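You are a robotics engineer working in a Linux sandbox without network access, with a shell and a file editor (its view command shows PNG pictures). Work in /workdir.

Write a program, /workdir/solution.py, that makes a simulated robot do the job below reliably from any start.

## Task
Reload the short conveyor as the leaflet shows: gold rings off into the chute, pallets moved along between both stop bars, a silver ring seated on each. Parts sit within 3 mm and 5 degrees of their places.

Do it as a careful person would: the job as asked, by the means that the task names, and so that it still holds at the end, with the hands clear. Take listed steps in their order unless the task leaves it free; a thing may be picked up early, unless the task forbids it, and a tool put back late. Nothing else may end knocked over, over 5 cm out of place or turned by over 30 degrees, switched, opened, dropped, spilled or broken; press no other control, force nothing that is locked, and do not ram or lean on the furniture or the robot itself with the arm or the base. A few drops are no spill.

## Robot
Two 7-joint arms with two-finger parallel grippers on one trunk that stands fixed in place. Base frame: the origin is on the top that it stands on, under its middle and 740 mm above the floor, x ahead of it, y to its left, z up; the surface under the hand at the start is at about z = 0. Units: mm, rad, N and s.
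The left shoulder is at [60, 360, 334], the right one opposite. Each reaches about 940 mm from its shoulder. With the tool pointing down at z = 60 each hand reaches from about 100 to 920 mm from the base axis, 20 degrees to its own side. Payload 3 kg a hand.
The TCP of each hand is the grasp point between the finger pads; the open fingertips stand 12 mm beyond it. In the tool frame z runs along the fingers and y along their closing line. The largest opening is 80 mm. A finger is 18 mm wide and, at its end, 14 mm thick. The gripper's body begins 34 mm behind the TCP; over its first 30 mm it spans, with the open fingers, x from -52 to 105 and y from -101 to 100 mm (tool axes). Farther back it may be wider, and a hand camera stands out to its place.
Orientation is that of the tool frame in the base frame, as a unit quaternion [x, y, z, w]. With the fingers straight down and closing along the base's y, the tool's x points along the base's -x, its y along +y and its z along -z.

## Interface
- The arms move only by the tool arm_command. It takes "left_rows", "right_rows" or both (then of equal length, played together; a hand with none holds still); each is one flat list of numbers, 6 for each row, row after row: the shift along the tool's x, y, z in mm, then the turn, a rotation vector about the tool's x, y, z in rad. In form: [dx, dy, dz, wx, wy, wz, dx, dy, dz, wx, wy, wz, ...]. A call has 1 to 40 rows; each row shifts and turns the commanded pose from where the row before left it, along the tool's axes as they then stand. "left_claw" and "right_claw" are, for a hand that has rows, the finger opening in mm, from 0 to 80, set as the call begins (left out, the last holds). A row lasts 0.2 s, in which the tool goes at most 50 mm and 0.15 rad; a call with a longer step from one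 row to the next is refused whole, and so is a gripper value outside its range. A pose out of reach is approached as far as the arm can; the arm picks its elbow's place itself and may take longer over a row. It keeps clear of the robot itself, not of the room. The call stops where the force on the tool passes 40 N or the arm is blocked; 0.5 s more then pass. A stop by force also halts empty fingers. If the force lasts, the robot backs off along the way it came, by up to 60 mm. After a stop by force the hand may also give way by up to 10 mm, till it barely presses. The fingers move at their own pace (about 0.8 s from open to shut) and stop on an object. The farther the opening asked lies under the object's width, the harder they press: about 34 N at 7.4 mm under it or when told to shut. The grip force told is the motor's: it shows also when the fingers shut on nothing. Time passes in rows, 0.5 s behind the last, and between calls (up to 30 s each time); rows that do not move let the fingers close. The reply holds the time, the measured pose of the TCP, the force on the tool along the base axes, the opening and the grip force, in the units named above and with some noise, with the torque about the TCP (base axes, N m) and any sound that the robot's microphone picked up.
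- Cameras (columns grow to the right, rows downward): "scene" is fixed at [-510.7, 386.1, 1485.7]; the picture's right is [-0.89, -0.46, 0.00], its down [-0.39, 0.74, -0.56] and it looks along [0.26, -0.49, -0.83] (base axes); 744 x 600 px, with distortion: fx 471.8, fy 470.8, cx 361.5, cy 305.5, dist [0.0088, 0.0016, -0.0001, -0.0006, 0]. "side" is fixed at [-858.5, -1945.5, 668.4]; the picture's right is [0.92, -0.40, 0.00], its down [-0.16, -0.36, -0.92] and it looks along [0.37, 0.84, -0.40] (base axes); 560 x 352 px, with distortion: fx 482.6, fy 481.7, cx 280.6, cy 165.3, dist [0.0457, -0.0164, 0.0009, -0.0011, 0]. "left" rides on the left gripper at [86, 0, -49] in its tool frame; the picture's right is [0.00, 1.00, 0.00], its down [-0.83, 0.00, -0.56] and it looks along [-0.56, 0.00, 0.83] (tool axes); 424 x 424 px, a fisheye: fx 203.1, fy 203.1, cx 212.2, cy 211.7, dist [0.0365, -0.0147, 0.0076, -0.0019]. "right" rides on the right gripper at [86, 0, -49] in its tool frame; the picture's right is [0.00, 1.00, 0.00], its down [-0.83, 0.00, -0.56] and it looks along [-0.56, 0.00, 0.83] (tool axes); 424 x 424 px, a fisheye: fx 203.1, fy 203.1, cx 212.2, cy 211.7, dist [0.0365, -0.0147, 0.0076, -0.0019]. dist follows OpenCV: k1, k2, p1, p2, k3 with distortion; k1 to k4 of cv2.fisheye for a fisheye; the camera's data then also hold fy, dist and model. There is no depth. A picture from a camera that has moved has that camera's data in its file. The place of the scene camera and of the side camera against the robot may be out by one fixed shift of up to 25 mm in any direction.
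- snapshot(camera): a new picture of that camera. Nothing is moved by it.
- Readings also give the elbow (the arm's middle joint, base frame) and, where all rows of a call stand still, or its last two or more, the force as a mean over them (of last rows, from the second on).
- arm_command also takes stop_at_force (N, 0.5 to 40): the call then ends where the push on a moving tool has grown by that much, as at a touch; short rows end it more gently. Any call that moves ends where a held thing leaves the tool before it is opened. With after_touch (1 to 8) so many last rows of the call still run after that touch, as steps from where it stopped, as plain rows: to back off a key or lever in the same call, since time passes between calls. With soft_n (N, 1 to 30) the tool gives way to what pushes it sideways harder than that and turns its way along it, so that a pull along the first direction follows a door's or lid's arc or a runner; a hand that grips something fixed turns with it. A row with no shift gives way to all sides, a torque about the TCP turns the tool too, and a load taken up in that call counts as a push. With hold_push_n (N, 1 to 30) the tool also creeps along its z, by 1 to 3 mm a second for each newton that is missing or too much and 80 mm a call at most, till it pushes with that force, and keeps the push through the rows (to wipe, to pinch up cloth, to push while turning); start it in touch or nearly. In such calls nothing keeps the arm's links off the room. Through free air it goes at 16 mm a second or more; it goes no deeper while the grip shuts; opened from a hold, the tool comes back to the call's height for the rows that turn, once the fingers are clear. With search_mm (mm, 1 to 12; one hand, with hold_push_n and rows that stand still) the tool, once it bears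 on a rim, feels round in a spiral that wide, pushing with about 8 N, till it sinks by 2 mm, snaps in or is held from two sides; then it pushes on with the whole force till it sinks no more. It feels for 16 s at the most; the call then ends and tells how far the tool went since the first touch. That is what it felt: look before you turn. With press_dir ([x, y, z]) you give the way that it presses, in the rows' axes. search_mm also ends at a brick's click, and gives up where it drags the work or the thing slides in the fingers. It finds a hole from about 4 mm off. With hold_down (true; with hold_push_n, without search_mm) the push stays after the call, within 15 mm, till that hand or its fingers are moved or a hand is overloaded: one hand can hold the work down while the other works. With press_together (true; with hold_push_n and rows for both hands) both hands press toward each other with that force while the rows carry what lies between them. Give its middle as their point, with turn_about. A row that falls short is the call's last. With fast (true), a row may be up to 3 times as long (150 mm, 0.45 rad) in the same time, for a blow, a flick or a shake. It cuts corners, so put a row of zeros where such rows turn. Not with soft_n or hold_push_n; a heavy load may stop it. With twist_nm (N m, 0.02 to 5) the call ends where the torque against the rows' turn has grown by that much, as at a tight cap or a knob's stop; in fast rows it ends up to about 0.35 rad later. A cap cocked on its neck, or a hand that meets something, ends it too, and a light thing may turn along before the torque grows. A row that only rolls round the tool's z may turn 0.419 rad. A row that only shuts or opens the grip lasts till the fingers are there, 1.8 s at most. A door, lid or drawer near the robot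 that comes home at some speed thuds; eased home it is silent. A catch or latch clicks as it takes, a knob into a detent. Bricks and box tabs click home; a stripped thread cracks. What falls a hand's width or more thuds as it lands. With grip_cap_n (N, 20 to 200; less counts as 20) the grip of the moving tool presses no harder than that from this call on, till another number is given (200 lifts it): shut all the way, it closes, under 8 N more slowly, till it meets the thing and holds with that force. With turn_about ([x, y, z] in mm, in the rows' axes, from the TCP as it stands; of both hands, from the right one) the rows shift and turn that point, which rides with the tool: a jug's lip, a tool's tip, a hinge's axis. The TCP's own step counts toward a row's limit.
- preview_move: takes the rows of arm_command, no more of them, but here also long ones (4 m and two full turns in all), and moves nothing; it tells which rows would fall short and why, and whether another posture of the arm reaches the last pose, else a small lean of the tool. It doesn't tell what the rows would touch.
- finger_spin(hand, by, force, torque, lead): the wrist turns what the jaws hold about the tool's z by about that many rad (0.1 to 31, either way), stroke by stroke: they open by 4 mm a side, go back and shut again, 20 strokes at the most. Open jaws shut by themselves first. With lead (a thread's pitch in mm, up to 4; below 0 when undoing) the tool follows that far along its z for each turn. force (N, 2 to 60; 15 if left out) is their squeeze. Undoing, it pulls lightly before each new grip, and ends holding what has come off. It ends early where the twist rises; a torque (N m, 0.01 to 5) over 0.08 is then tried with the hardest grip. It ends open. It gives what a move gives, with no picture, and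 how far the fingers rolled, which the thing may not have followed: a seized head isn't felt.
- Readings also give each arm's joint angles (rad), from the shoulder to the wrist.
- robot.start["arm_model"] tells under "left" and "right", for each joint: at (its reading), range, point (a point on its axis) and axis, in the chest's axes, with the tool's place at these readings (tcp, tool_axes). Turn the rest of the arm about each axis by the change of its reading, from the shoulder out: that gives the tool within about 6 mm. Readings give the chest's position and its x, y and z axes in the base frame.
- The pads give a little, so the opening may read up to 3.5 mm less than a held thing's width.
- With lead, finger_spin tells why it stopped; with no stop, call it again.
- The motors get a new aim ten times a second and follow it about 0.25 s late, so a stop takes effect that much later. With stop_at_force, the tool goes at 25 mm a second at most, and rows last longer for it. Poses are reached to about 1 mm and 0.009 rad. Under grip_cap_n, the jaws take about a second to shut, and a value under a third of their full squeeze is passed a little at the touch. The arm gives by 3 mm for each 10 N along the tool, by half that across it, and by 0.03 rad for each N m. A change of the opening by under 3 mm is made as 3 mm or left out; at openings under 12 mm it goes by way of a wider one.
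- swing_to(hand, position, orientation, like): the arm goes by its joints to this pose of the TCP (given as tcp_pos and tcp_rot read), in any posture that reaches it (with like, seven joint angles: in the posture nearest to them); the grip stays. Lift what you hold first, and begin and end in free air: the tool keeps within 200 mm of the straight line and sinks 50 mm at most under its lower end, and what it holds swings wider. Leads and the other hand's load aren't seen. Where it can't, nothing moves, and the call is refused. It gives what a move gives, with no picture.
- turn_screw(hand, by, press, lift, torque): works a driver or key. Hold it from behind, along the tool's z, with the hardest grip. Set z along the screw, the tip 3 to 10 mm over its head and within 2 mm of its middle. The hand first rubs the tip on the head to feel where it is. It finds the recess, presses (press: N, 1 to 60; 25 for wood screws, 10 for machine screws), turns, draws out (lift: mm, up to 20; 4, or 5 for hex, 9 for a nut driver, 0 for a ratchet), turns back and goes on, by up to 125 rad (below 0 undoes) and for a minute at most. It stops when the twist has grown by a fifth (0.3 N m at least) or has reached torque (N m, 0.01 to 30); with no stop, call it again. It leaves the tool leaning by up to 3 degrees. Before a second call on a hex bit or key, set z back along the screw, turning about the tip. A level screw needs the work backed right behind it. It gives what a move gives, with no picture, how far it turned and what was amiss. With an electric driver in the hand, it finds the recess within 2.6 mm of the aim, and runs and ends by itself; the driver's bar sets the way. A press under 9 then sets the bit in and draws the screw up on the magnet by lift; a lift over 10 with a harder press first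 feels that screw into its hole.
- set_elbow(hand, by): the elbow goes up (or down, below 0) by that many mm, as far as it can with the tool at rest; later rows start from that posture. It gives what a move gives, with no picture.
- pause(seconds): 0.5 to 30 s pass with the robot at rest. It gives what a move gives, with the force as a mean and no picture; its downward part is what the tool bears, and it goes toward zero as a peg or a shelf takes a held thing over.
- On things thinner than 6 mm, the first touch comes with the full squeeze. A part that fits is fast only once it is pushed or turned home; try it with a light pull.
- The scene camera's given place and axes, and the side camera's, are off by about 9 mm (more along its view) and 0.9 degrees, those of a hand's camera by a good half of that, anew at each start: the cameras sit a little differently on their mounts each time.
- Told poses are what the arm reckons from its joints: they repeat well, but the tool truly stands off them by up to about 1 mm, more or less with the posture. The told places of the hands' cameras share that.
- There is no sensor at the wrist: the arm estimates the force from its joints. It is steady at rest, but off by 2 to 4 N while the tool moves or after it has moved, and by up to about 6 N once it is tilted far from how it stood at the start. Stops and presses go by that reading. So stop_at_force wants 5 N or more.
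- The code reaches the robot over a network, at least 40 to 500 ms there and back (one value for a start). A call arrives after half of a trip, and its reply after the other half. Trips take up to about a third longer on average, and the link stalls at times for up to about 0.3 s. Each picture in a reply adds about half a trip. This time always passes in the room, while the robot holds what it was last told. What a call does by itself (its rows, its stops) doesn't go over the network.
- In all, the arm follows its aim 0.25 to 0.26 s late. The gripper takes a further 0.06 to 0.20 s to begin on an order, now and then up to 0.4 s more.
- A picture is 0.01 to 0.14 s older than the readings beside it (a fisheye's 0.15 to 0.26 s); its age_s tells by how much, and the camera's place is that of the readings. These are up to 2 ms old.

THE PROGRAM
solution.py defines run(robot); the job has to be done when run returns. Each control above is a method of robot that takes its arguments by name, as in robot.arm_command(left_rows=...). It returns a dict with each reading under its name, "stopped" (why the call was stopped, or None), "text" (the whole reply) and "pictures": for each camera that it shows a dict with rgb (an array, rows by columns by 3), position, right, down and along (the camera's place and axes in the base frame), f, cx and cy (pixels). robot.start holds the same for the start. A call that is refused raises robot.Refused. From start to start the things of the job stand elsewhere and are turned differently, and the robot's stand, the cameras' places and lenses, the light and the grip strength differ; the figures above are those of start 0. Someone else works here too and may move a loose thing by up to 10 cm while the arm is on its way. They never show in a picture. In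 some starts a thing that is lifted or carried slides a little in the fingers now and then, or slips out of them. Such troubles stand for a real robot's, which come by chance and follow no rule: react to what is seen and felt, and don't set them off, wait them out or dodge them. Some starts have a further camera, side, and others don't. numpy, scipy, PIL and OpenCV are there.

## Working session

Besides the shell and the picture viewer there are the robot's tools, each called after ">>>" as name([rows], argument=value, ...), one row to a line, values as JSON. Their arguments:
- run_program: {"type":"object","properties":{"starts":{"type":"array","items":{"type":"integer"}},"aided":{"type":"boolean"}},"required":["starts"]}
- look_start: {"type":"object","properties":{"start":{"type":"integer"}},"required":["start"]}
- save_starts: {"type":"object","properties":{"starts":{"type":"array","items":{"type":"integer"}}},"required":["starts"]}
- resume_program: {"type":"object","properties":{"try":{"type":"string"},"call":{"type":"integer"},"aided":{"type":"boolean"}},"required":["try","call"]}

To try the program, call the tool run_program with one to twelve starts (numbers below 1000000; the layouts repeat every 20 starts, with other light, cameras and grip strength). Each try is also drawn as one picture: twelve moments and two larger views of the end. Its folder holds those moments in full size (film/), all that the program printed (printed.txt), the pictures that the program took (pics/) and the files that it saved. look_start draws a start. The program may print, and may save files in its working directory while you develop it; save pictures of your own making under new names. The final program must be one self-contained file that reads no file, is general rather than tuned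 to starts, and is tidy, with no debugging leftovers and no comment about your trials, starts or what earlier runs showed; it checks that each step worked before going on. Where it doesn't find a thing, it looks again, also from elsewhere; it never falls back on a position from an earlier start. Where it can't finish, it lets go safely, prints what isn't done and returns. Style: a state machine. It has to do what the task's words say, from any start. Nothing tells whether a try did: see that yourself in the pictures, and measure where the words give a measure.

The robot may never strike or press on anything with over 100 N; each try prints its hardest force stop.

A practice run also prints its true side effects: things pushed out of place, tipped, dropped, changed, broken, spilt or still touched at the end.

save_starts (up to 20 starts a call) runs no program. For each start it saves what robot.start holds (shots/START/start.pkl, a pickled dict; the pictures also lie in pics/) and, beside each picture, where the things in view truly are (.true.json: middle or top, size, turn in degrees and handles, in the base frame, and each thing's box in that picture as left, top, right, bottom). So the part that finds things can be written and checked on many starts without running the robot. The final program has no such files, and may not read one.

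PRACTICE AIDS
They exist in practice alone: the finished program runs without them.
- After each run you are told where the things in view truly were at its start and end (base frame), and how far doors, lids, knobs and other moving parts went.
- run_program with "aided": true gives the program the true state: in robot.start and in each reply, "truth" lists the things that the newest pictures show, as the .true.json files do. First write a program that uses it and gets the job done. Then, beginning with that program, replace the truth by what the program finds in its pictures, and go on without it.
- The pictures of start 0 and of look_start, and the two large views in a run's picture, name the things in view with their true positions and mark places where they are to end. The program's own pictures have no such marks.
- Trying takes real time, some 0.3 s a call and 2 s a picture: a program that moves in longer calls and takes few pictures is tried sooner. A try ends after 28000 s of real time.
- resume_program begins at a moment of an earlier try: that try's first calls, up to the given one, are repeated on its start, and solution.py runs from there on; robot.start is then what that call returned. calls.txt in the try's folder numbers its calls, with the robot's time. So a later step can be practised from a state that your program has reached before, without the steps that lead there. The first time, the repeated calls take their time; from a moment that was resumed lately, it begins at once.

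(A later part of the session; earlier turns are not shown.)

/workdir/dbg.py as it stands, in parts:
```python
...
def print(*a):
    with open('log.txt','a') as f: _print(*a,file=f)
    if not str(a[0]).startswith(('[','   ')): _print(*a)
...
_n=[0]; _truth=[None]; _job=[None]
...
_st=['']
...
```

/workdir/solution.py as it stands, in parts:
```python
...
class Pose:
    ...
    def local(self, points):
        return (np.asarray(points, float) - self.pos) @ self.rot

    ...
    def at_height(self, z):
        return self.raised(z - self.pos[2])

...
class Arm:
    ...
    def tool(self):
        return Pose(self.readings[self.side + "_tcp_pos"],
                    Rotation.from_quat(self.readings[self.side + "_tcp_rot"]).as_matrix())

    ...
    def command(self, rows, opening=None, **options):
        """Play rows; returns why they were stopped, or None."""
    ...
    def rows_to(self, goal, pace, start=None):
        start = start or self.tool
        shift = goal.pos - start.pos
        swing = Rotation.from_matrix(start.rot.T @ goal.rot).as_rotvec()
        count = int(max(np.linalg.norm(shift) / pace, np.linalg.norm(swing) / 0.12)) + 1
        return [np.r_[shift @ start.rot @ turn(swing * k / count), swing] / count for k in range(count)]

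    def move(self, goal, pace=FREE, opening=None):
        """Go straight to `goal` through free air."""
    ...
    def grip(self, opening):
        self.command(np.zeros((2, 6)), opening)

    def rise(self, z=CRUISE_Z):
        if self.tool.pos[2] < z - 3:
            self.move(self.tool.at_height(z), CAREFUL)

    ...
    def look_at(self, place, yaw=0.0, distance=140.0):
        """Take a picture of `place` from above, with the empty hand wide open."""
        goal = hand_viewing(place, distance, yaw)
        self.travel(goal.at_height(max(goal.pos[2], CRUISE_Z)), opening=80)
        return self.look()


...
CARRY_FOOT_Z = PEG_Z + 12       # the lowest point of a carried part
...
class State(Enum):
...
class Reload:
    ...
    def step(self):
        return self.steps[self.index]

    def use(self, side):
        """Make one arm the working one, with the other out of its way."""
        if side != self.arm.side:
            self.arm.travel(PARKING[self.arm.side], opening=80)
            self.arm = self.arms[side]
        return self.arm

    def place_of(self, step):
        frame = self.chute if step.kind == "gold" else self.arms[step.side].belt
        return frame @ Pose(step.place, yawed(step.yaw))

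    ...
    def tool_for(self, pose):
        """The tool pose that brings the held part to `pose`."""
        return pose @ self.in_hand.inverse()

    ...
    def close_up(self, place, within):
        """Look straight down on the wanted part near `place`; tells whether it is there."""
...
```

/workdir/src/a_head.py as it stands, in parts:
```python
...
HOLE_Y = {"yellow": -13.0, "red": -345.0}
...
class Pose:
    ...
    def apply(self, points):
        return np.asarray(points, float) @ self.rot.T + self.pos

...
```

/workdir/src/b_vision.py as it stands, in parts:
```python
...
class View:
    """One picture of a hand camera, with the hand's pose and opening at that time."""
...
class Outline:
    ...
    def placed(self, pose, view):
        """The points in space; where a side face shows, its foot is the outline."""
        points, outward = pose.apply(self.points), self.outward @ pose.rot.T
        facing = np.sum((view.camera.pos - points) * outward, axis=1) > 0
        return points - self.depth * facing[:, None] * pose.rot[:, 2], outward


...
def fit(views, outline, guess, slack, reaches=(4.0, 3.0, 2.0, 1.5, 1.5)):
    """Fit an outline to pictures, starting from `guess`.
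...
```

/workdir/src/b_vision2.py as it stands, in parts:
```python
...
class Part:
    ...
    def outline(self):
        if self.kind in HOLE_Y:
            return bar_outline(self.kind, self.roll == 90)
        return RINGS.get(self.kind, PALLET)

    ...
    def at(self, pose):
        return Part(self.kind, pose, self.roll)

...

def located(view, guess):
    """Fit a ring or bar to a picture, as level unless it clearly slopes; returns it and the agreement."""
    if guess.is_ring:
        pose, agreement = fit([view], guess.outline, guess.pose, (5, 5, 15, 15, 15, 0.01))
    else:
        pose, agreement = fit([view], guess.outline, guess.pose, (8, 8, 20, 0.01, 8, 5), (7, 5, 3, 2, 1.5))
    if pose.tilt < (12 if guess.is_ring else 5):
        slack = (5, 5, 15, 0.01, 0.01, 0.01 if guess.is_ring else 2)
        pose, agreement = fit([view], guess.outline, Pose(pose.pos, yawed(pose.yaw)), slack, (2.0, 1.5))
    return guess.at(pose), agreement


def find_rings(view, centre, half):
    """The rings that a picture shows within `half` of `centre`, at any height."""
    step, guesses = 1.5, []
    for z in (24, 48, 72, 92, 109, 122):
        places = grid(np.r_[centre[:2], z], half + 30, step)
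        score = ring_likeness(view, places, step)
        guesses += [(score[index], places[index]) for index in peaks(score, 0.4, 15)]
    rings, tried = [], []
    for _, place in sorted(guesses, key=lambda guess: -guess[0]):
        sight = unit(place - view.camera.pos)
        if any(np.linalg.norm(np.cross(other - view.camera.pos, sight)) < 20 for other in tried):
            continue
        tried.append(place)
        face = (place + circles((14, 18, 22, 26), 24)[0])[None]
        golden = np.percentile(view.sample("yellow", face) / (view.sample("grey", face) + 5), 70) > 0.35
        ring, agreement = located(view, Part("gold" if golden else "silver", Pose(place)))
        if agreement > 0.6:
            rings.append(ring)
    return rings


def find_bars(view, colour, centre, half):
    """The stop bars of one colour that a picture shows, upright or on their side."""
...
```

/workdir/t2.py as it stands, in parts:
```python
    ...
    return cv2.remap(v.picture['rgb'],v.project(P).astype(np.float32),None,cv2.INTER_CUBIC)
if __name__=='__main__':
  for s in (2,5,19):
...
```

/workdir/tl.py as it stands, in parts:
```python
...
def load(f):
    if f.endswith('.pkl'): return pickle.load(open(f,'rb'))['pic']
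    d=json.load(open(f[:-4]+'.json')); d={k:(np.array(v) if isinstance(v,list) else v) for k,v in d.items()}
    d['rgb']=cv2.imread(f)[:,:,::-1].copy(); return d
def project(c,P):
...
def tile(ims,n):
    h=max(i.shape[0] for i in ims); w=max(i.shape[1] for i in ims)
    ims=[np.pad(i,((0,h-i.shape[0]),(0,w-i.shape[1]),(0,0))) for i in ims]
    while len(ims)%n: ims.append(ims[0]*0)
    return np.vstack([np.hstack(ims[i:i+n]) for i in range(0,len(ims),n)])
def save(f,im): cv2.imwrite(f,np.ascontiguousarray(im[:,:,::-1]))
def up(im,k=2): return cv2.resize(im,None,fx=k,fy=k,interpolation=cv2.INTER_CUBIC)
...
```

View /workdir/v/a.png

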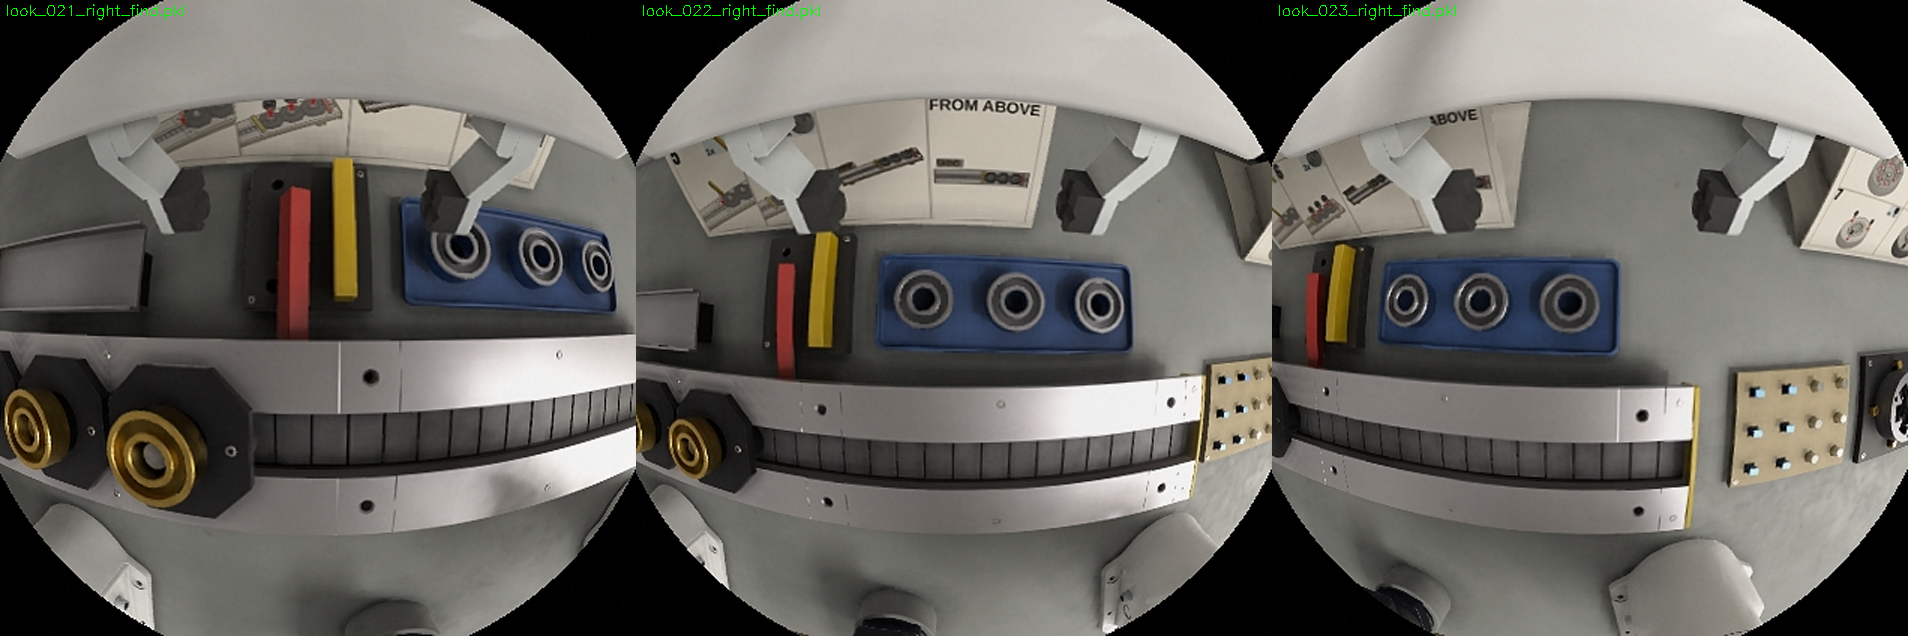

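```bash
cd /workdir && cat > u0.py <<'EOF'
import pickle,glob,sys,time
exec(''.join(open(f).read() for f in sorted(glob.glob('/workdir/src/*.py'))))
from tl import save,tile,up
np.set_printoptions(linewidth=220,precision=1,suppress=True)
def ld(f):
    d=pickle.load(open(f,'rb')); v=View(d['pic'],Pose(*d['tool']),d['opening'],d['mount'])
    v.truth=d['truth'] or []; v.belt=Pose(*d['belt']) if d['belt'] else None; v.f=f; v.state=d['state']; v.step=d['step']; return v
def look(run,n): return ld(glob.glob(f'/workdir/runs/{run}/look_{int(n):03d}_*.pkl')[0])
def true(v,name): return [t for t in v.truth if name in t['name']]
def stats(tag,E):
    E=np.array(E); print(f'{tag:22s} n={len(E)} mean',E.mean(0).round(2),'sd',E.std(0).round(2),'min',E.min(0),'max',E.max(0))
def draw(v,parts,k=1.5):
    im=up(v.picture['rgb'],k)
    for p in parts:
        pts,_=p.outline.placed(p.pose,v)
        for q in (v.project(pts)+.5)*k-.5: cv2.circle(im,(int(round(q[0])),int(round(q[1]))),0,(0,255,255),-1)
    return np.ascontiguousarray(im[::-1,::-1])
EOF
cat > u1.py <<'EOF'
from u0 import *
import u0
_l=u0.located
def L(view,guess):
    p,a=fit([view], guess.outline, guess.pose, (8, 8, 20, 0.01, 8, 5), (7, 5, 3, 2, 1.5))
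    r=_l(view,guess); print('   guess',guess.pose.pos,guess.roll,'free',p.pos,round(p.tilt),round(a,2),'->',r[0].pose.pos,round(r[0].pose.tilt),round(r[1],2)); return r
u0.located=L
for run,ns in (('011_start3',range(17,24)),('011_start6',range(21,26))):
    for n in ns:
        v=look(run,n); print(run,n,v.camera.pos,[(t['centre'],t['tilt']) for t in true(v,'red')])
        find_bars(v,'red',v.camera.pos,230)
EOF
python u1.py
```

```text
011_start3 17 [ 409.2 -170.8  299.6] [([468.0, 18.0, 24.0], 0)]
   guess [467.2   9.2  43.8] 0 free [467.9  20.   40.2] 2 0.95 -> [467.9  18.8  42. ] 0 0.98
   guess [467.2   9.2  43.8] 90 free [467.   34.5  15.8] 0 0.0 -> [467.8  37.8  11.3] 0 0.5
011_start3 18 [453.3  17.  210.9] [([468.0, 18.0, 24.0], 0)]
   guess [467.8  18.6  44.2] 0 free [469.5  18.5  43.5] 4 1.0 -> [469.5  18.4  47. ] 0 0.5
   guess [467.8  18.6  44.2] 90 free [467.8  19.2 -35.3] 0 0.0 -> [467.8  19.2 -37.2] 0 0.0
011_start3 19 [ 410.5 -339.9  300.4] [([468.0, 18.0, 24.0], 0)]
011_start3 20 [430.5  -0.7 300.4] [([468.0, 18.0, 24.0], 0)]
   guess [467.3  17.5  47.8] 0 free [468.4  18.   46.8] 4 1.0 -> [467.9  18.3  43.6] 0 1.0
   guess [467.3  17.5  47.8] 90 free [467.5  25.4 -58.7] 1 0.0 -> [467.5  26.  -66.1] 0 0.0
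011_start3 21 [453.4  15.8 210.9] [([468.0, 18.0, 24.0], 0)]
   guess [467.9  18.8  44.2] 0 free [469.6  18.5  43.4] 4 1.0 -> [469.8  18.4  47.5] 0 0.5
   guess [467.9  18.8  44.2] 90 free [468.1  19.7 -33.6] 0 0.0 -> [468.1  19.8 -35.4] 0 0.0
011_start3 22 [ 280.4 -100.9  299. ] [([468.0, 18.0, 24.0], 0)]
   guess [449.2   6.7  58.8] 0 free [458.8  16.7  46.9] 4 0.5 -> [458.8  18.7  42.4] 0 0.0
   guess [449.2   6.7  58.8] 90 free [453.8  10.7  64.7] 9 0.12 -> [453.8  10.7  64.7] 9 0.12
011_start3 23 [ 279.9 -260.6  300.2] [([468.0, 18.0, 24.0], 0)]
011_start6 21 [323.1  81.9 255. ] [([384.0, 103.0, 30.0], 28)]
   guess [387.2  99.5  44.6] 0 free [389.9  96.9  48.7] 1 0.5 -> [390.8  97.2  36.1] 0 0.44
   guess [387.2  99.5  44.6] 90 free [386.4 101.1  31.5] 7 0.44 -> [386.4 101.1  31.5] 7 0.44
011_start6 22 [360.9 -71.2 313.4] [([384.0, 103.0, 30.0], 28)]
   guess [385.   93.9  47.1] 0 free [383.3  96.2  46.6] 2 0.5 -> [383.6  95.8  47.2] 0 0.5
   guess [385.   93.9  47.1] 90 free [383.3  92.7  45.9] 2 0.5 -> [383.6  92.2  46.6] 0 0.5
011_start6 23 [ 361.  -241.4  313.3] [([384.0, 103.0, 30.0], 28)]
011_start6 24 [379.9  97.5 313.8] [([384.0, 103.0, 30.0], 28)]
   guess [384.   99.7  45.7] 0 free [377.2  95.1  22.9] 0 0.5 -> [376.4  95.1  19. ] 0 0.5
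   guess [384.   99.7  45.7] 90 free [381.8 100.   47.9] 4 0.81 -> [382.6 100.   47.9] 0 0.81
011_start6 25 [369.2  98.2 224.2] [([384.0, 103.0, 30.0], 28)]
   guess [384.6 100.1  46.9] 0 free [384.3  95.5  27.3] 0 0.0 -> [384.3  95.3  23.8] 0 0.0
   guess [384.6 100.1  46.9] 90 free [384.2 100.3  41.9] 5 0.38 -> [385.6 100.3  42.1] 0 0.25
```

```bash
cd /workdir && python - <<'EOF'
def sub(f,a,b):
    s=open(f).read(); assert s.count(a)==1,(f,a,s.count(a)); open(f,'w').write(s.replace(a,b))
f='src/b_vision2.py'
s=open(f).read()
a=s.index('def located('); b=s.index('def find_rings')
s=s[:a]+'''def located(view, guess):
    """Fit a ring or bar to a picture, as level unless it clearly slopes; returns it and the agreement."""
    reaches = (4, 3, 2, 1.5, 1.5) if guess.is_ring else (7, 5, 3, 2, 1.5)
    slacks = [(5, 5, 15, tilt, tilt, 0.01) if guess.is_ring else (8, 8, 20, 0.01, tilt, 5) for tilt in (0.01, 15)]
    level, free = [fit([view], guess.outline, guess.pose, slack, reaches) for slack in slacks]
    pose, agreement = free if free[0].tilt > 7 and free[1] > level[1] + 0.05 else level
    return guess.at(pose), agreement


'''+s[b:]
open(f,'w').write(s)
EOF
cat > collect.py <<'EOF'

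# ---- development: collect pictures of dropped parts ----
_leaflet=leaflet
def leaflet(): 
    L=_leaflet(); return [L[k] for k in (0,1,2,3,8,9,10,11)]
_rng=[None]; _home={}
def _check(self):
    arm=self.use(self.step.side); self.goal=self.place_of(self.step); k=self.index
    if self.step.tries: return _next(self)
    self.step.tries+=1
    if not _home:
        for t in self.arm.robot.start['truth']: _home.setdefault(t['name'].split()[0],[]).append(np.array(t['centre']))
    self.hint=(_home[self.step.kind].pop() if _home[self.step.kind] else self.goal.pos)+[0,0,11]
    return State.FIND
def _next(self):
    self.index+=1
    if self.index==len(self.steps): self.index=0; return State.FINISH
    return State.CHECK
Reload.check=_check
def _find(self):
    return State.GRASP if self.close_up(self.hint,12) else _next(self)
Reload.find=_find
Reload.drag=_next
_known=[]
def _carry2(self):
    arm=self.arm
    if _rng[0] is None: _rng[0]=np.random.default_rng(int(abs(arm.mount[0])*1e4))
    h=CARRY_FOOT_Z+self.part.height; p=arm.tool@self.in_hand
    way=[arm.tool,self.tool_for(p.at_height(h))]
    if self.step.kind=='red': way.append(self.tool_for(self.goal.at_height(h)@Pose([0,max(self.goal.local(arm.tool.pos)[1]-70,0),0])))
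    way.append(self.tool_for(self.goal.at_height(h)))
    k=_rng[0].choice([0,1,1,1] if len(way)==3 else [0,1,1,1,2]); u=_rng[0].uniform(0.6 if k==0 else 0.05,1)
    try:
        for q in way[1:k+1]: arm.move(q,15)
        rows=arm.rows_to(way[k+1],8 if k==0 else 20); m=max(0,int(len(rows)*u)-1)
        if m: arm.command(rows[:m])
        print(f'      DROP {self.step.kind} leg {k} u {u:.2f} at {arm.belt.local(arm.tool.pos)}')
        arm.command((rows[m:]+[np.zeros(6)]*3)[:3],min(arm.opening+5,80))
    except Slipped: pass
    self.in_hand=None; at=arm.tool.pos; arm.grip(60); arm.rise(200)
    _st[0]='far'; arm.look_at(np.r_[at[:2],40],arm.belt.yaw,300)
    T=[t for t in _truth[0] if self.step.kind in t['name'] and all(np.linalg.norm(np.array(t['centre'])-c)>6 for c in _home[self.step.kind]+_known)]
    if not T: print('      LOST'); return _next(self)
    t=min(T,key=lambda t:np.linalg.norm(np.array(t['centre'])-at)); c=np.array(t['centre']); _known.append(c)
    print(f'      LANDED {self.step.kind} {arm.belt.local(c)} tilt {t["tilt"]} yaw {t["yaw"]} look {_n[0]+1}')
    _st[0]='near'+self.step.kind
    try:
        top=np.r_[c[:2],min(c[2]+11,110)]; v=arm.look_at(top,arm.belt.yaw); base=arm.tool
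        for d in ((0,70,0),(0,-70,0),(-60,0,0)):
            arm.move(Pose(base.pos+d,base.rot)); arm.look()
    except Blocked as e: print('      blocked',e)
    return _next(self)
Reload.carry=_carry2
EOF
cat src/*.py dbg.py collect.py > solution.py && python -c "import solution"
```

```text
(no output)
```

>>> run_program(starts=[1,3,6,7,10,12], aided=true)

```text
start 1: the program ran to its end; ended at 402 s after 317 calls; force stops 0; side effects: none; picture: runs/012_start1/film.png
truly, at the start (base frame, mm): gold hub ring middle [308.0, 175.0, 98.0], turned 180.0 degrees; small pallet middle [308.0, 175.0, 71.0], turned -90.0 degrees; silver hub ring middle [455.0, -126.0, 15.0], turned -179.0 degrees; gold hub ring middle [308.0, 285.0, 98.0], turned 180.0 degrees; small pallet middle [308.0, 285.0, 71.0], turned -90.0 degrees; silver hub ring middle [456.0, -216.0, 15.0], turned -179.0 degrees; gold hub ring middle [308.0, 395.0, 98.0], turned 180.0 degrees; small pallet middle [308.0, 395.0, 71.0], turned -90.0 degrees; silver hub ring middle [458.0, -306.0, 15.0], turned -179.0 degrees; red stop bar middle [468.0, 118.0, 24.0], turned -90.0 degrees; yellow stop bar middle [468.0, 62.0, 24.0], turned -90.0 degrees; conveyor leaflet middle [642.0, 60.0, 133.0], turned -90.0 degrees; blank tray middle [456.0, -216.0, 6.0], turned -89.0 degrees
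truly, at the end (base frame, mm): gold hub ring middle [308.0, 175.0, 98.0], turned 180.0 degrees; small pallet middle [308.0, 175.0, 71.0], turned -90.0 degrees; silver hub ring middle [437.0, -114.0, 15.0], turned -179.0 degrees; gold hub ring middle [308.0, 285.0, 98.0], turned -180.0 degrees; small pallet middle [308.0, 285.0, 71.0], turned -90.0 degrees; silver hub ring middle [455.0, -217.0, 15.0], turned -178.0 degrees; gold hub ring middle [436.0, 396.0, 61.0], turned 96.0 degrees; small pallet middle [308.0, 395.0, 71.0], turned -90.0 degrees; silver hub ring middle [444.0, -301.0, 15.0], turned -179.0 degrees; red stop bar middle [308.0, -30.0, 78.0], turned -90.0 degrees; yellow stop bar middle [449.0, -34.0, 8.0], turned 96.0 degrees; accordion spring middle [318.0, -419.0, 15.0], turned -90.0 degrees; accordion spring middle [318.0, -463.0, 15.0], turned -90.0 degrees; clutch roller middle [362.0, -507.0, 15.0], turned 180.0 degrees; clutch roller middle [318.0, -507.0, 15.0], turned 180.0 degrees; accordion spring middle [274.0, -419.0, 15.0], turned -90.0 degrees
Not done: gold ring 1 into the chute; gold ring 2 into the chute; gold ring 3 into the chute; red stop bar into its holes; yellow stop bar into its holes; silver ring onto pallet 1; silver ring onto pallet 2; silver ring onto pallet 3

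start 3: the program ran to its end; ended at 300 s after 298 calls; force stops 0; side effects: none; picture: runs/012_start3/film.png
truly, at the start (base frame, mm): gold hub ring middle [308.0, 75.0, 98.0], turned 180.0 degrees; small pallet middle [308.0, 75.0, 71.0], turned -90.0 degrees; silver hub ring middle [420.0, -164.0, 15.0], turned -169.0 degrees; gold hub ring middle [308.0, 185.0, 98.0], turned 180.0 degrees; small pallet middle [308.0, 185.0, 71.0], turned -90.0 degrees; silver hub ring middle [438.0, -252.0, 15.0], turned -169.0 degrees; gold hub ring middle [308.0, 295.0, 98.0], turned 180.0 degrees; small pallet middle [308.0, 295.0, 71.0], turned -90.0 degrees; silver hub ring middle [455.0, -340.0, 15.0], turned -169.0 degrees; red stop bar middle [468.0, 18.0, 24.0], turned -90.0 degrees; yellow stop bar middle [468.0, -38.0, 24.0], turned -90.0 degrees; conveyor leaflet middle [642.0, -40.0, 133.0], turned -90.0 degrees; blank tray middle [438.0, -252.0, 6.0], turned -79.0 degrees; accordion spring middle [362.0, -519.0, 15.0], turned -90.0 degrees
truly, at the end (base frame, mm): gold hub ring middle [308.0, 75.0, 98.0], turned 180.0 degrees; small pallet middle [308.0, 75.0, 71.0], turned -90.0 degrees; silver hub ring middle [418.0, -152.0, 15.0], turned -168.0 degrees; gold hub ring middle [375.0, 209.0, 77.0], turned 161.0 degrees; small pallet middle [307.0, 184.0, 71.0], turned -90.0 degrees; silver hub ring middle [334.0, -225.0, 71.0], turned -168.0 degrees; gold hub ring middle [390.0, 296.0, 71.0], turned 126.0 degrees; small pallet middle [306.0, 294.0, 71.0], turned -90.0 degrees; silver hub ring middle [408.0, -335.0, 22.0], turned -168.0 degrees; red stop bar middle [469.0, -9.0, 26.0], turned -94.0 degrees; yellow stop bar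 middle [434.0, -38.0, 29.0], turned -90.0 degrees; accordion spring middle [362.0, -519.0, 15.0], turned -90.0 degrees; accordion spring middle [318.0, -519.0, 15.0], turned -90.0 degrees; accordion spring middle [362.0, -563.0, 15.0], turned -90.0 degrees; accordion spring middle [274.0, -519.0, 15.0], turned -90.0 degrees; accordion spring middle [318.0, -563.0, 15.0], turned -90.0 degrees
Not done: gold ring 1 into the chute; gold ring 2 into the chute; gold ring 3 into the chute; red stop bar into its holes; yellow stop bar into its holes; silver ring onto pallet 1; silver ring onto pallet 2; silver ring onto pallet 3

start 6: the program ran to its end; ended at 353 s after 311 calls; force stops 0; side effects: none; picture: runs/012_start6/film.png
truly, at the start (base frame, mm): gold hub ring middle [258.0, 175.0, 98.0], turned 180.0 degrees; small pallet middle [258.0, 175.0, 71.0], turned -90.0 degrees; silver hub ring middle [408.0, -40.0, 15.0], turned 179.0 degrees; gold hub ring middle [258.0, 285.0, 98.0], turned 180.0 degrees; small pallet middle [258.0, 285.0, 71.0], turned -90.0 degrees; silver hub ring middle [406.0, -130.0, 15.0], turned 179.0 degrees; gold hub ring middle [258.0, 395.0, 98.0], turned 180.0 degrees; small pallet middle [258.0, 395.0, 71.0], turned -90.0 degrees; silver hub ring middle [404.0, -220.0, 15.0], turned 179.0 degrees; red stop bar middle [418.0, 118.0, 24.0], turned -90.0 degrees; yellow stop bar middle [418.0, 62.0, 24.0], turned -90.0 degrees; conveyor leaflet middle [593.0, 53.0, 133.0], turned -91.0 degrees; blank tray middle [406.0, -130.0, 6.0], turned -91.0 degrees
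truly, at the end (base frame, mm): gold hub ring middle [258.0, 176.0, 98.0], turned 179.0 degrees; small pallet middle [258.0, 176.0, 71.0], turned -90.0 degrees; silver hub ring middle [408.0, -41.0, 15.0], turned 179.0 degrees; gold hub ring middle [325.0, 308.0, 76.0], turned 139.0 degrees; small pallet middle [256.0, 284.0, 71.0], turned -90.0 degrees; silver hub ring middle [402.0, -131.0, 15.0], turned 179.0 degrees; gold hub ring middle [360.0, 390.0, 69.0], turned 107.0 degrees; small pallet middle [258.0, 395.0, 71.0], turned -90.0 degrees; silver hub ring middle [314.0, -224.0, 71.0], turned 180.0 degrees; red stop bar middle [417.0, 118.0, 24.0], turned -90.0 degrees; yellow stop bar middle [398.0, 1.0, 29.0], turned 69.0 degrees; accordion spring middle [312.0, -419.0, 15.0], turned -90.0 degrees; accordion spring middle [312.0, -463.0, 15.0], turned -90.0 degrees; clutch roller middle [312.0, -507.0, 15.0], turned -180.0 degrees; accordion spring middle [268.0, -419.0, 15.0], turned -90.0 degrees; accordion spring middle [268.0, -463.0, 15.0], turned -90.0 degrees
Not done: gold ring 1 into the chute; gold ring 2 into the chute; gold ring 3 into the chute; red stop bar into its holes; yellow stop bar into its holes; silver ring onto pallet 1; silver ring onto pallet 2; silver ring onto pallet 3

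start 7: the program ran to its end; ended at 350 s after 322 calls; force stops 0; side effects: none; picture: runs/012_start7/film.png
truly, at the start (base frame, mm): gold hub ring middle [308.0, 125.0, 98.0], turned 180.0 degrees; small pallet middle [308.0, 125.0, 71.0], turned -90.0 degrees; silver hub ring middle [474.0, -160.0, 15.0], turned 174.0 degrees; gold hub ring middle [308.0, 235.0, 98.0], turned 180.0 degrees; small pallet middle [308.0, 235.0, 71.0], turned -90.0 degrees; silver hub ring middle [464.0, -249.0, 15.0], turned 174.0 degrees; gold hub ring middle [308.0, 345.0, 98.0], turned 180.0 degrees; small pallet middle [308.0, 345.0, 71.0], turned -90.0 degrees; silver hub ring middle [454.0, -339.0, 15.0], turned 174.0 degrees; red stop bar middle [468.0, 68.0, 24.0], turned -90.0 degrees; yellow stop bar middle [468.0, 12.0, 24.0], turned -90.0 degrees; blank tray middle [464.0, -249.0, 6.0], turned -96.0 degrees; conveyor leaflet middle [642.0, 10.0, 133.0], turned -90.0 degrees; accordion spring middle [362.0, -469.0, 15.0], turned -90.0 degrees; accordion spring middle [318.0, -469.0, 15.0], turned -90.0 degrees
truly, at the end (base frame, mm): gold hub ring middle [309.0, 125.0, 98.0], turned -179.0 degrees; small pallet middle [309.0, 125.0, 71.0], turned -89.0 degrees; silver hub ring middle [484.0, -96.0, 18.0], turned 65.0 degrees; gold hub ring middle [394.0, 261.0, 71.0], turned 131.0 degrees; small pallet middle [308.0, 234.0, 71.0], turned -89.0 degrees; silver hub ring middle [443.0, -241.0, 19.0], turned 170.0 degrees; gold hub ring middle [409.0, 351.0, 69.0], turned 137.0 degrees; small pallet middle [307.0, 343.0, 71.0], turned -88.0 degrees; silver hub ring middle [440.0, -344.0, 15.0], turned 174.0 degrees; red stop bar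 middle [455.0, 113.0, 8.0], turned 41.0 degrees; yellow stop bar middle [469.0, 12.0, 24.0], turned -90.0 degrees; accordion spring middle [362.0, -469.0, 15.0], turned -90.0 degrees; accordion spring middle [318.0, -469.0, 15.0], turned -90.0 degrees; accordion spring middle [362.0, -513.0, 15.0], turned -90.0 degrees; accordion spring middle [318.0, -513.0, 15.0], turned -90.0 degrees; accordion spring middle [274.0, -469.0, 15.0], turned -90.0 degrees
Not done: gold ring 1 into the chute; gold ring 2 into the chute; gold ring 3 into the chute; red stop bar into its holes; yellow stop bar into its holes; silver ring onto pallet 1; silver ring onto pallet 2; silver ring onto pallet 3

start 10: the program ran to its end; ended at 358 s after 324 calls; force stops 0; side effects: none; picture: runs/012_start10/film.png
truly, at the start (base frame, mm): gold hub ring middle [308.0, 175.0, 98.0], turned 180.0 degrees; small pallet middle [308.0, 175.0, 71.0], turned -90.0 degrees; silver hub ring middle [469.0, -128.0, 15.0], turned -180.0 degrees; gold hub ring middle [308.0, 285.0, 98.0], turned 180.0 degrees; small pallet middle [308.0, 285.0, 71.0], turned -90.0 degrees; silver hub ring middle [470.0, -218.0, 15.0], turned -180.0 degrees; gold hub ring middle [308.0, 395.0, 98.0], turned 180.0 degrees; small pallet middle [308.0, 395.0, 71.0], turned -90.0 degrees; silver hub ring middle [470.0, -308.0, 15.0], turned -180.0 degrees; red stop bar middle [468.0, 118.0, 24.0], turned -90.0 degrees; yellow stop bar middle [468.0, 62.0, 24.0], turned -90.0 degrees; conveyor leaflet middle [642.0, 60.0, 133.0], turned -90.0 degrees; blank tray middle [470.0, -218.0, 6.0], turned -90.0 degrees; accordion spring middle [362.0, -419.0, 15.0], turned -90.0 degrees
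truly, at the end (base frame, mm): gold hub ring middle [439.0, 266.0, 66.0], turned 100.0 degrees; small pallet middle [308.0, 176.0, 71.0], turned -90.0 degrees; silver hub ring middle [468.0, -116.0, 15.0], turned -180.0 degrees; gold hub ring middle [307.0, 285.0, 98.0], turned 180.0 degrees; small pallet middle [307.0, 285.0, 71.0], turned -91.0 degrees; silver hub ring middle [409.0, -160.0, 19.0], turned 0.0 degrees; gold hub ring middle [375.0, 391.0, 77.0], turned 167.0 degrees; small pallet middle [307.0, 396.0, 71.0], turned -90.0 degrees; silver hub ring middle [409.0, -279.0, 19.0], turned 179.0 degrees; red stop bar middle [308.0, -228.0, 78.0], turned -90.0 degrees; yellow stop bar middle [456.0, 77.0, 26.0], turned 32.0 degrees; accordion spring middle [362.0, -419.0, 15.0], turned -90.0 degrees; accordion spring middle [362.0, -463.0, 15.0], turned -90.0 degrees; accordion spring middle [318.0, -419.0, 15.0], turned -90.0 degrees; accordion spring middle [318.0, -463.0, 15.0], turned -90.0 degrees; clutch roller middle [362.0, -507.0, 15.0], turned -180.0 degrees
Not done: gold ring 1 into the chute; gold ring 2 into the chute; gold ring 3 into the chute; red stop bar into its holes; yellow stop bar into its holes; silver ring onto pallet 1; silver ring onto pallet 2; silver ring onto pallet 3

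start 12: the program ran to its end; ended at 335 s after 300 calls; force stops 0; side effects: none; picture: runs/012_start12/film.png
truly, at the start (base frame, mm): gold hub ring middle [308.0, 75.0, 98.0], turned 180.0 degrees; small pallet middle [308.0, 75.0, 71.0], turned -90.0 degrees; silver hub ring middle [419.0, -119.0, 15.0], turned -170.0 degrees; gold hub ring middle [308.0, 185.0, 98.0], turned 180.0 degrees; small pallet middle [308.0, 185.0, 71.0], turned -90.0 degrees; silver hub ring middle [434.0, -208.0, 15.0], turned -170.0 degrees; gold hub ring middle [308.0, 295.0, 98.0], turned 180.0 degrees; small pallet middle [308.0, 295.0, 71.0], turned -90.0 degrees; silver hub ring middle [449.0, -297.0, 15.0], turned -170.0 degrees; red stop bar middle [468.0, 18.0, 24.0], turned -90.0 degrees; yellow stop bar middle [468.0, -38.0, 24.0], turned -90.0 degrees; conveyor leaflet middle [642.0, -40.0, 133.0], turned -90.0 degrees; blank tray middle [434.0, -209.0, 6.0], turned -80.0 degrees
truly, at the end (base frame, mm): gold hub ring middle [373.0, 132.0, 71.0], turned 174.0 degrees; small pallet middle [308.0, 74.0, 71.0], turned -90.0 degrees; silver hub ring middle [415.0, -114.0, 15.0], turned -166.0 degrees; gold hub ring middle [375.0, 214.0, 76.0], turned 109.0 degrees; small pallet middle [307.0, 185.0, 71.0], turned -89.0 degrees; silver hub ring middle [499.0, -143.0, 17.0], turned -97.0 degrees; gold hub ring middle [308.0, 296.0, 98.0], turned -180.0 degrees; small pallet middle [308.0, 296.0, 71.0], turned -90.0 degrees; silver hub ring middle [338.0, -318.0, 71.0], turned -171.0 degrees; red stop bar middle [305.0, -232.0, 68.0], turned -76.0 degrees; yellow stop bar middle [372.0, -48.0, 66.0], turned -90.0 degrees; accordion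 spring middle [362.0, -519.0, 15.0], turned -90.0 degrees; accordion spring middle [318.0, -519.0, 15.0], turned -90.0 degrees; accordion spring middle [362.0, -563.0, 15.0], turned -90.0 degrees; accordion spring middle [274.0, -519.0, 15.0], turned -90.0 degrees; accordion spring middle [318.0, -563.0, 15.0], turned -90.0 degrees
Not done: gold ring 1 into the chute; gold ring 2 into the chute; gold ring 3 into the chute; red stop bar into its holes; yellow stop bar into its holes; silver ring onto pallet 1; silver ring onto pallet 2; silver ring onto pallet 3
```

```bash
cd /workdir && grep -h "LANDED\|LOST\|blocked" runs/012_*/log.txt | cut -c7-100 | sort | awk '{printf "%s | ", $0; if (NR%2==0) print ""}' ; cat > u2.py <<'EOF'
from u0 import *
import re
def samples(pat='012_*'):
    for f in sorted(glob.glob(f'runs/{pat}/log.txt')):
        run=f.split('/')[1]
        for m in re.finditer(r'LANDED (\w+) \[(.*?)\] tilt (\d+) yaw (\S+) look (\d+)',open(f).read()):
            n=int(m[5]); V=[]
            for k in range(4):
                g=glob.glob(f'runs/{run}/look_{n+k:03d}_*near*.pkl')
                if g: V.append(ld(g[0]))
            c=V[0].belt.apply(np.array(m[2].split(),float))
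            yield run,n,m[1],c,int(m[3]),float(m[4]),V,look(run,n-1)
if __name__=='__main__':
    ims=[]
    for run,n,kind,c,tilt,yaw,V,far in samples():
        if kind in sys.argv[1] and (tilt>3 or kind in HOLE_Y):
            im=up(V[0].picture['rgb'][::-1,::-1][92:332,92:332].copy(),1.3); cv2.putText(im,f'{run[9:]}/{n} t{tilt}',(3,14),0,0.5,(0,255,0),1); ims.append(im)
    save('v/a.png',tile(ims,6))
EOF
python u2.py gold,silver,red,yellow
```

```text
LANDED gold [  0.2 115.4  97.9] tilt 0 yaw 179.0 look 33 | LANDED gold [  0.5 224.7  98.1] tilt 0 yaw -180.0 look 26 | 
LANDED gold [  0.6 114.7  98.1] tilt 0 yaw 180.0 look 33 | LANDED gold [  2.2 113.7  98.1] tilt 0 yaw -179.0 look 33 | 
LANDED gold [ -0.1 115.4  97.7] tilt 0 yaw 180.0 look 33 | LANDED gold [ -0.7 335.4  98.1] tilt 0 yaw -180.0 look 19 | 
LANDED gold [ -0.9 222.8  98.5] tilt 0 yaw 180.0 look 26 | LANDED gold [ 64.7 171.6  71.1] tilt 0 yaw 174.0 look 33 | 
LANDED gold [ 66.5 253.6  76.1] tilt 37 yaw 109.0 look 26 | LANDED gold [ 67.  328.9  77.5] tilt 38 yaw 167.0 look 19 | 
LANDED gold [ 67.1 249.3  76.7] tilt 38 yaw 161.0 look 26 | LANDED gold [ 67.5 247.2  75.9] tilt 37 yaw 139.0 look 26 | 
LANDED gold [ 82.1 336.3  70.7] tilt 0 yaw 126.0 look 19 | LANDED gold [ 87.  249.8  71.1] tilt 0 yaw 131.0 look 26 | 
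LANDED gold [101.9 339.8  69.1] tilt 18 yaw 137.0 look 19 | LANDED gold [102.6 329.2  68.9] tilt 17 yaw 107.0 look 19 | 
LANDED gold [128.4 335.8  61.1] tilt 0 yaw 96.0 look 19 | LANDED gold [131.2 204.   66.5] tilt 11 yaw 100.0 look 33 | 
LANDED red [   0.7 -171.5   78.3] tilt 0 yaw -90.0 look 40 | LANDED red [   1.6 -288.2   78.7] tilt 0 yaw -90.0 look 40 | 
LANDED red [  0.8 -89.7  78.5] tilt 0 yaw -90.0 look 40 | LANDED red [147.7 103.7   8.8] tilt 90 yaw 41.0 look 40 | 
LANDED red [160.   57.7  24.2] tilt 0 yaw -90.0 look 40 | LANDED red [163.6  34.5  26.9] tilt 90 yaw -96.0 look 40 | 
LANDED silver [  26.3 -185.3   71.9] tilt 0 yaw -168.0 look 61 | LANDED silver [  30.9 -278.4   71.3] tilt 0 yaw -171.0 look 54 | 
LANDED silver [  56.2 -284.    71.2] tilt 0 yaw 180.0 look 54 | LANDED silver [ 100.2 -295.4   22.9] tilt 0 yaw -168.0 look 54 | 
LANDED silver [ 102.5 -220.    19.7] tilt 162 yaw 0.0 look 61 | LANDED silver [ 102.7 -339.    19.7] tilt 17 yaw 179.0 look 54 | 
LANDED silver [ 129.9 -173.6   15.5] tilt 0 yaw -179.0 look 68 | LANDED silver [ 132.  -239.3   19.8] tilt 9 yaw 172.0 look 61 | 
LANDED silver [ 134.2 -344.3   15.8] tilt 0 yaw 175.0 look 54 | LANDED silver [ 138.  -360.6   15.5] tilt 0 yaw -179.0 look 54 | 
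LANDED silver [ 144.4 -191.2   15.2] tilt 0 yaw 179.0 look 61 | LANDED silver [ 148.9 -276.5   15.5] tilt 0 yaw -179.0 look 61 | 
LANDED silver [ 161.5 -176.    15.7] tilt 0 yaw -180.0 look 68 | LANDED silver [ 176.9 -105.2   18.8] tilt 164 yaw 65.0 look 68 | 
LANDED silver [107.5 -74.2  15.3] tilt 0 yaw -166.0 look 61 | LANDED yellow [126.5   1.5  29.9] tilt 9 yaw -90.0 look 47 | 
LANDED yellow [140.7 -58.2  29.2] tilt 174 yaw 68.0 look 47 | LANDED yellow [141.8 -93.6   8.5] tilt 90 yaw 96.0 look 47 | 
LANDED yellow [149.2  17.   26.7] tilt 90 yaw 32.0 look 47 | LANDED yellow [161.8   2.7  24.8] tilt 0 yaw -90.0 look 47 | 
LANDED yellow [64.3 -8.3 66.3] tilt 0 yaw -90.0 look 47 | 
```

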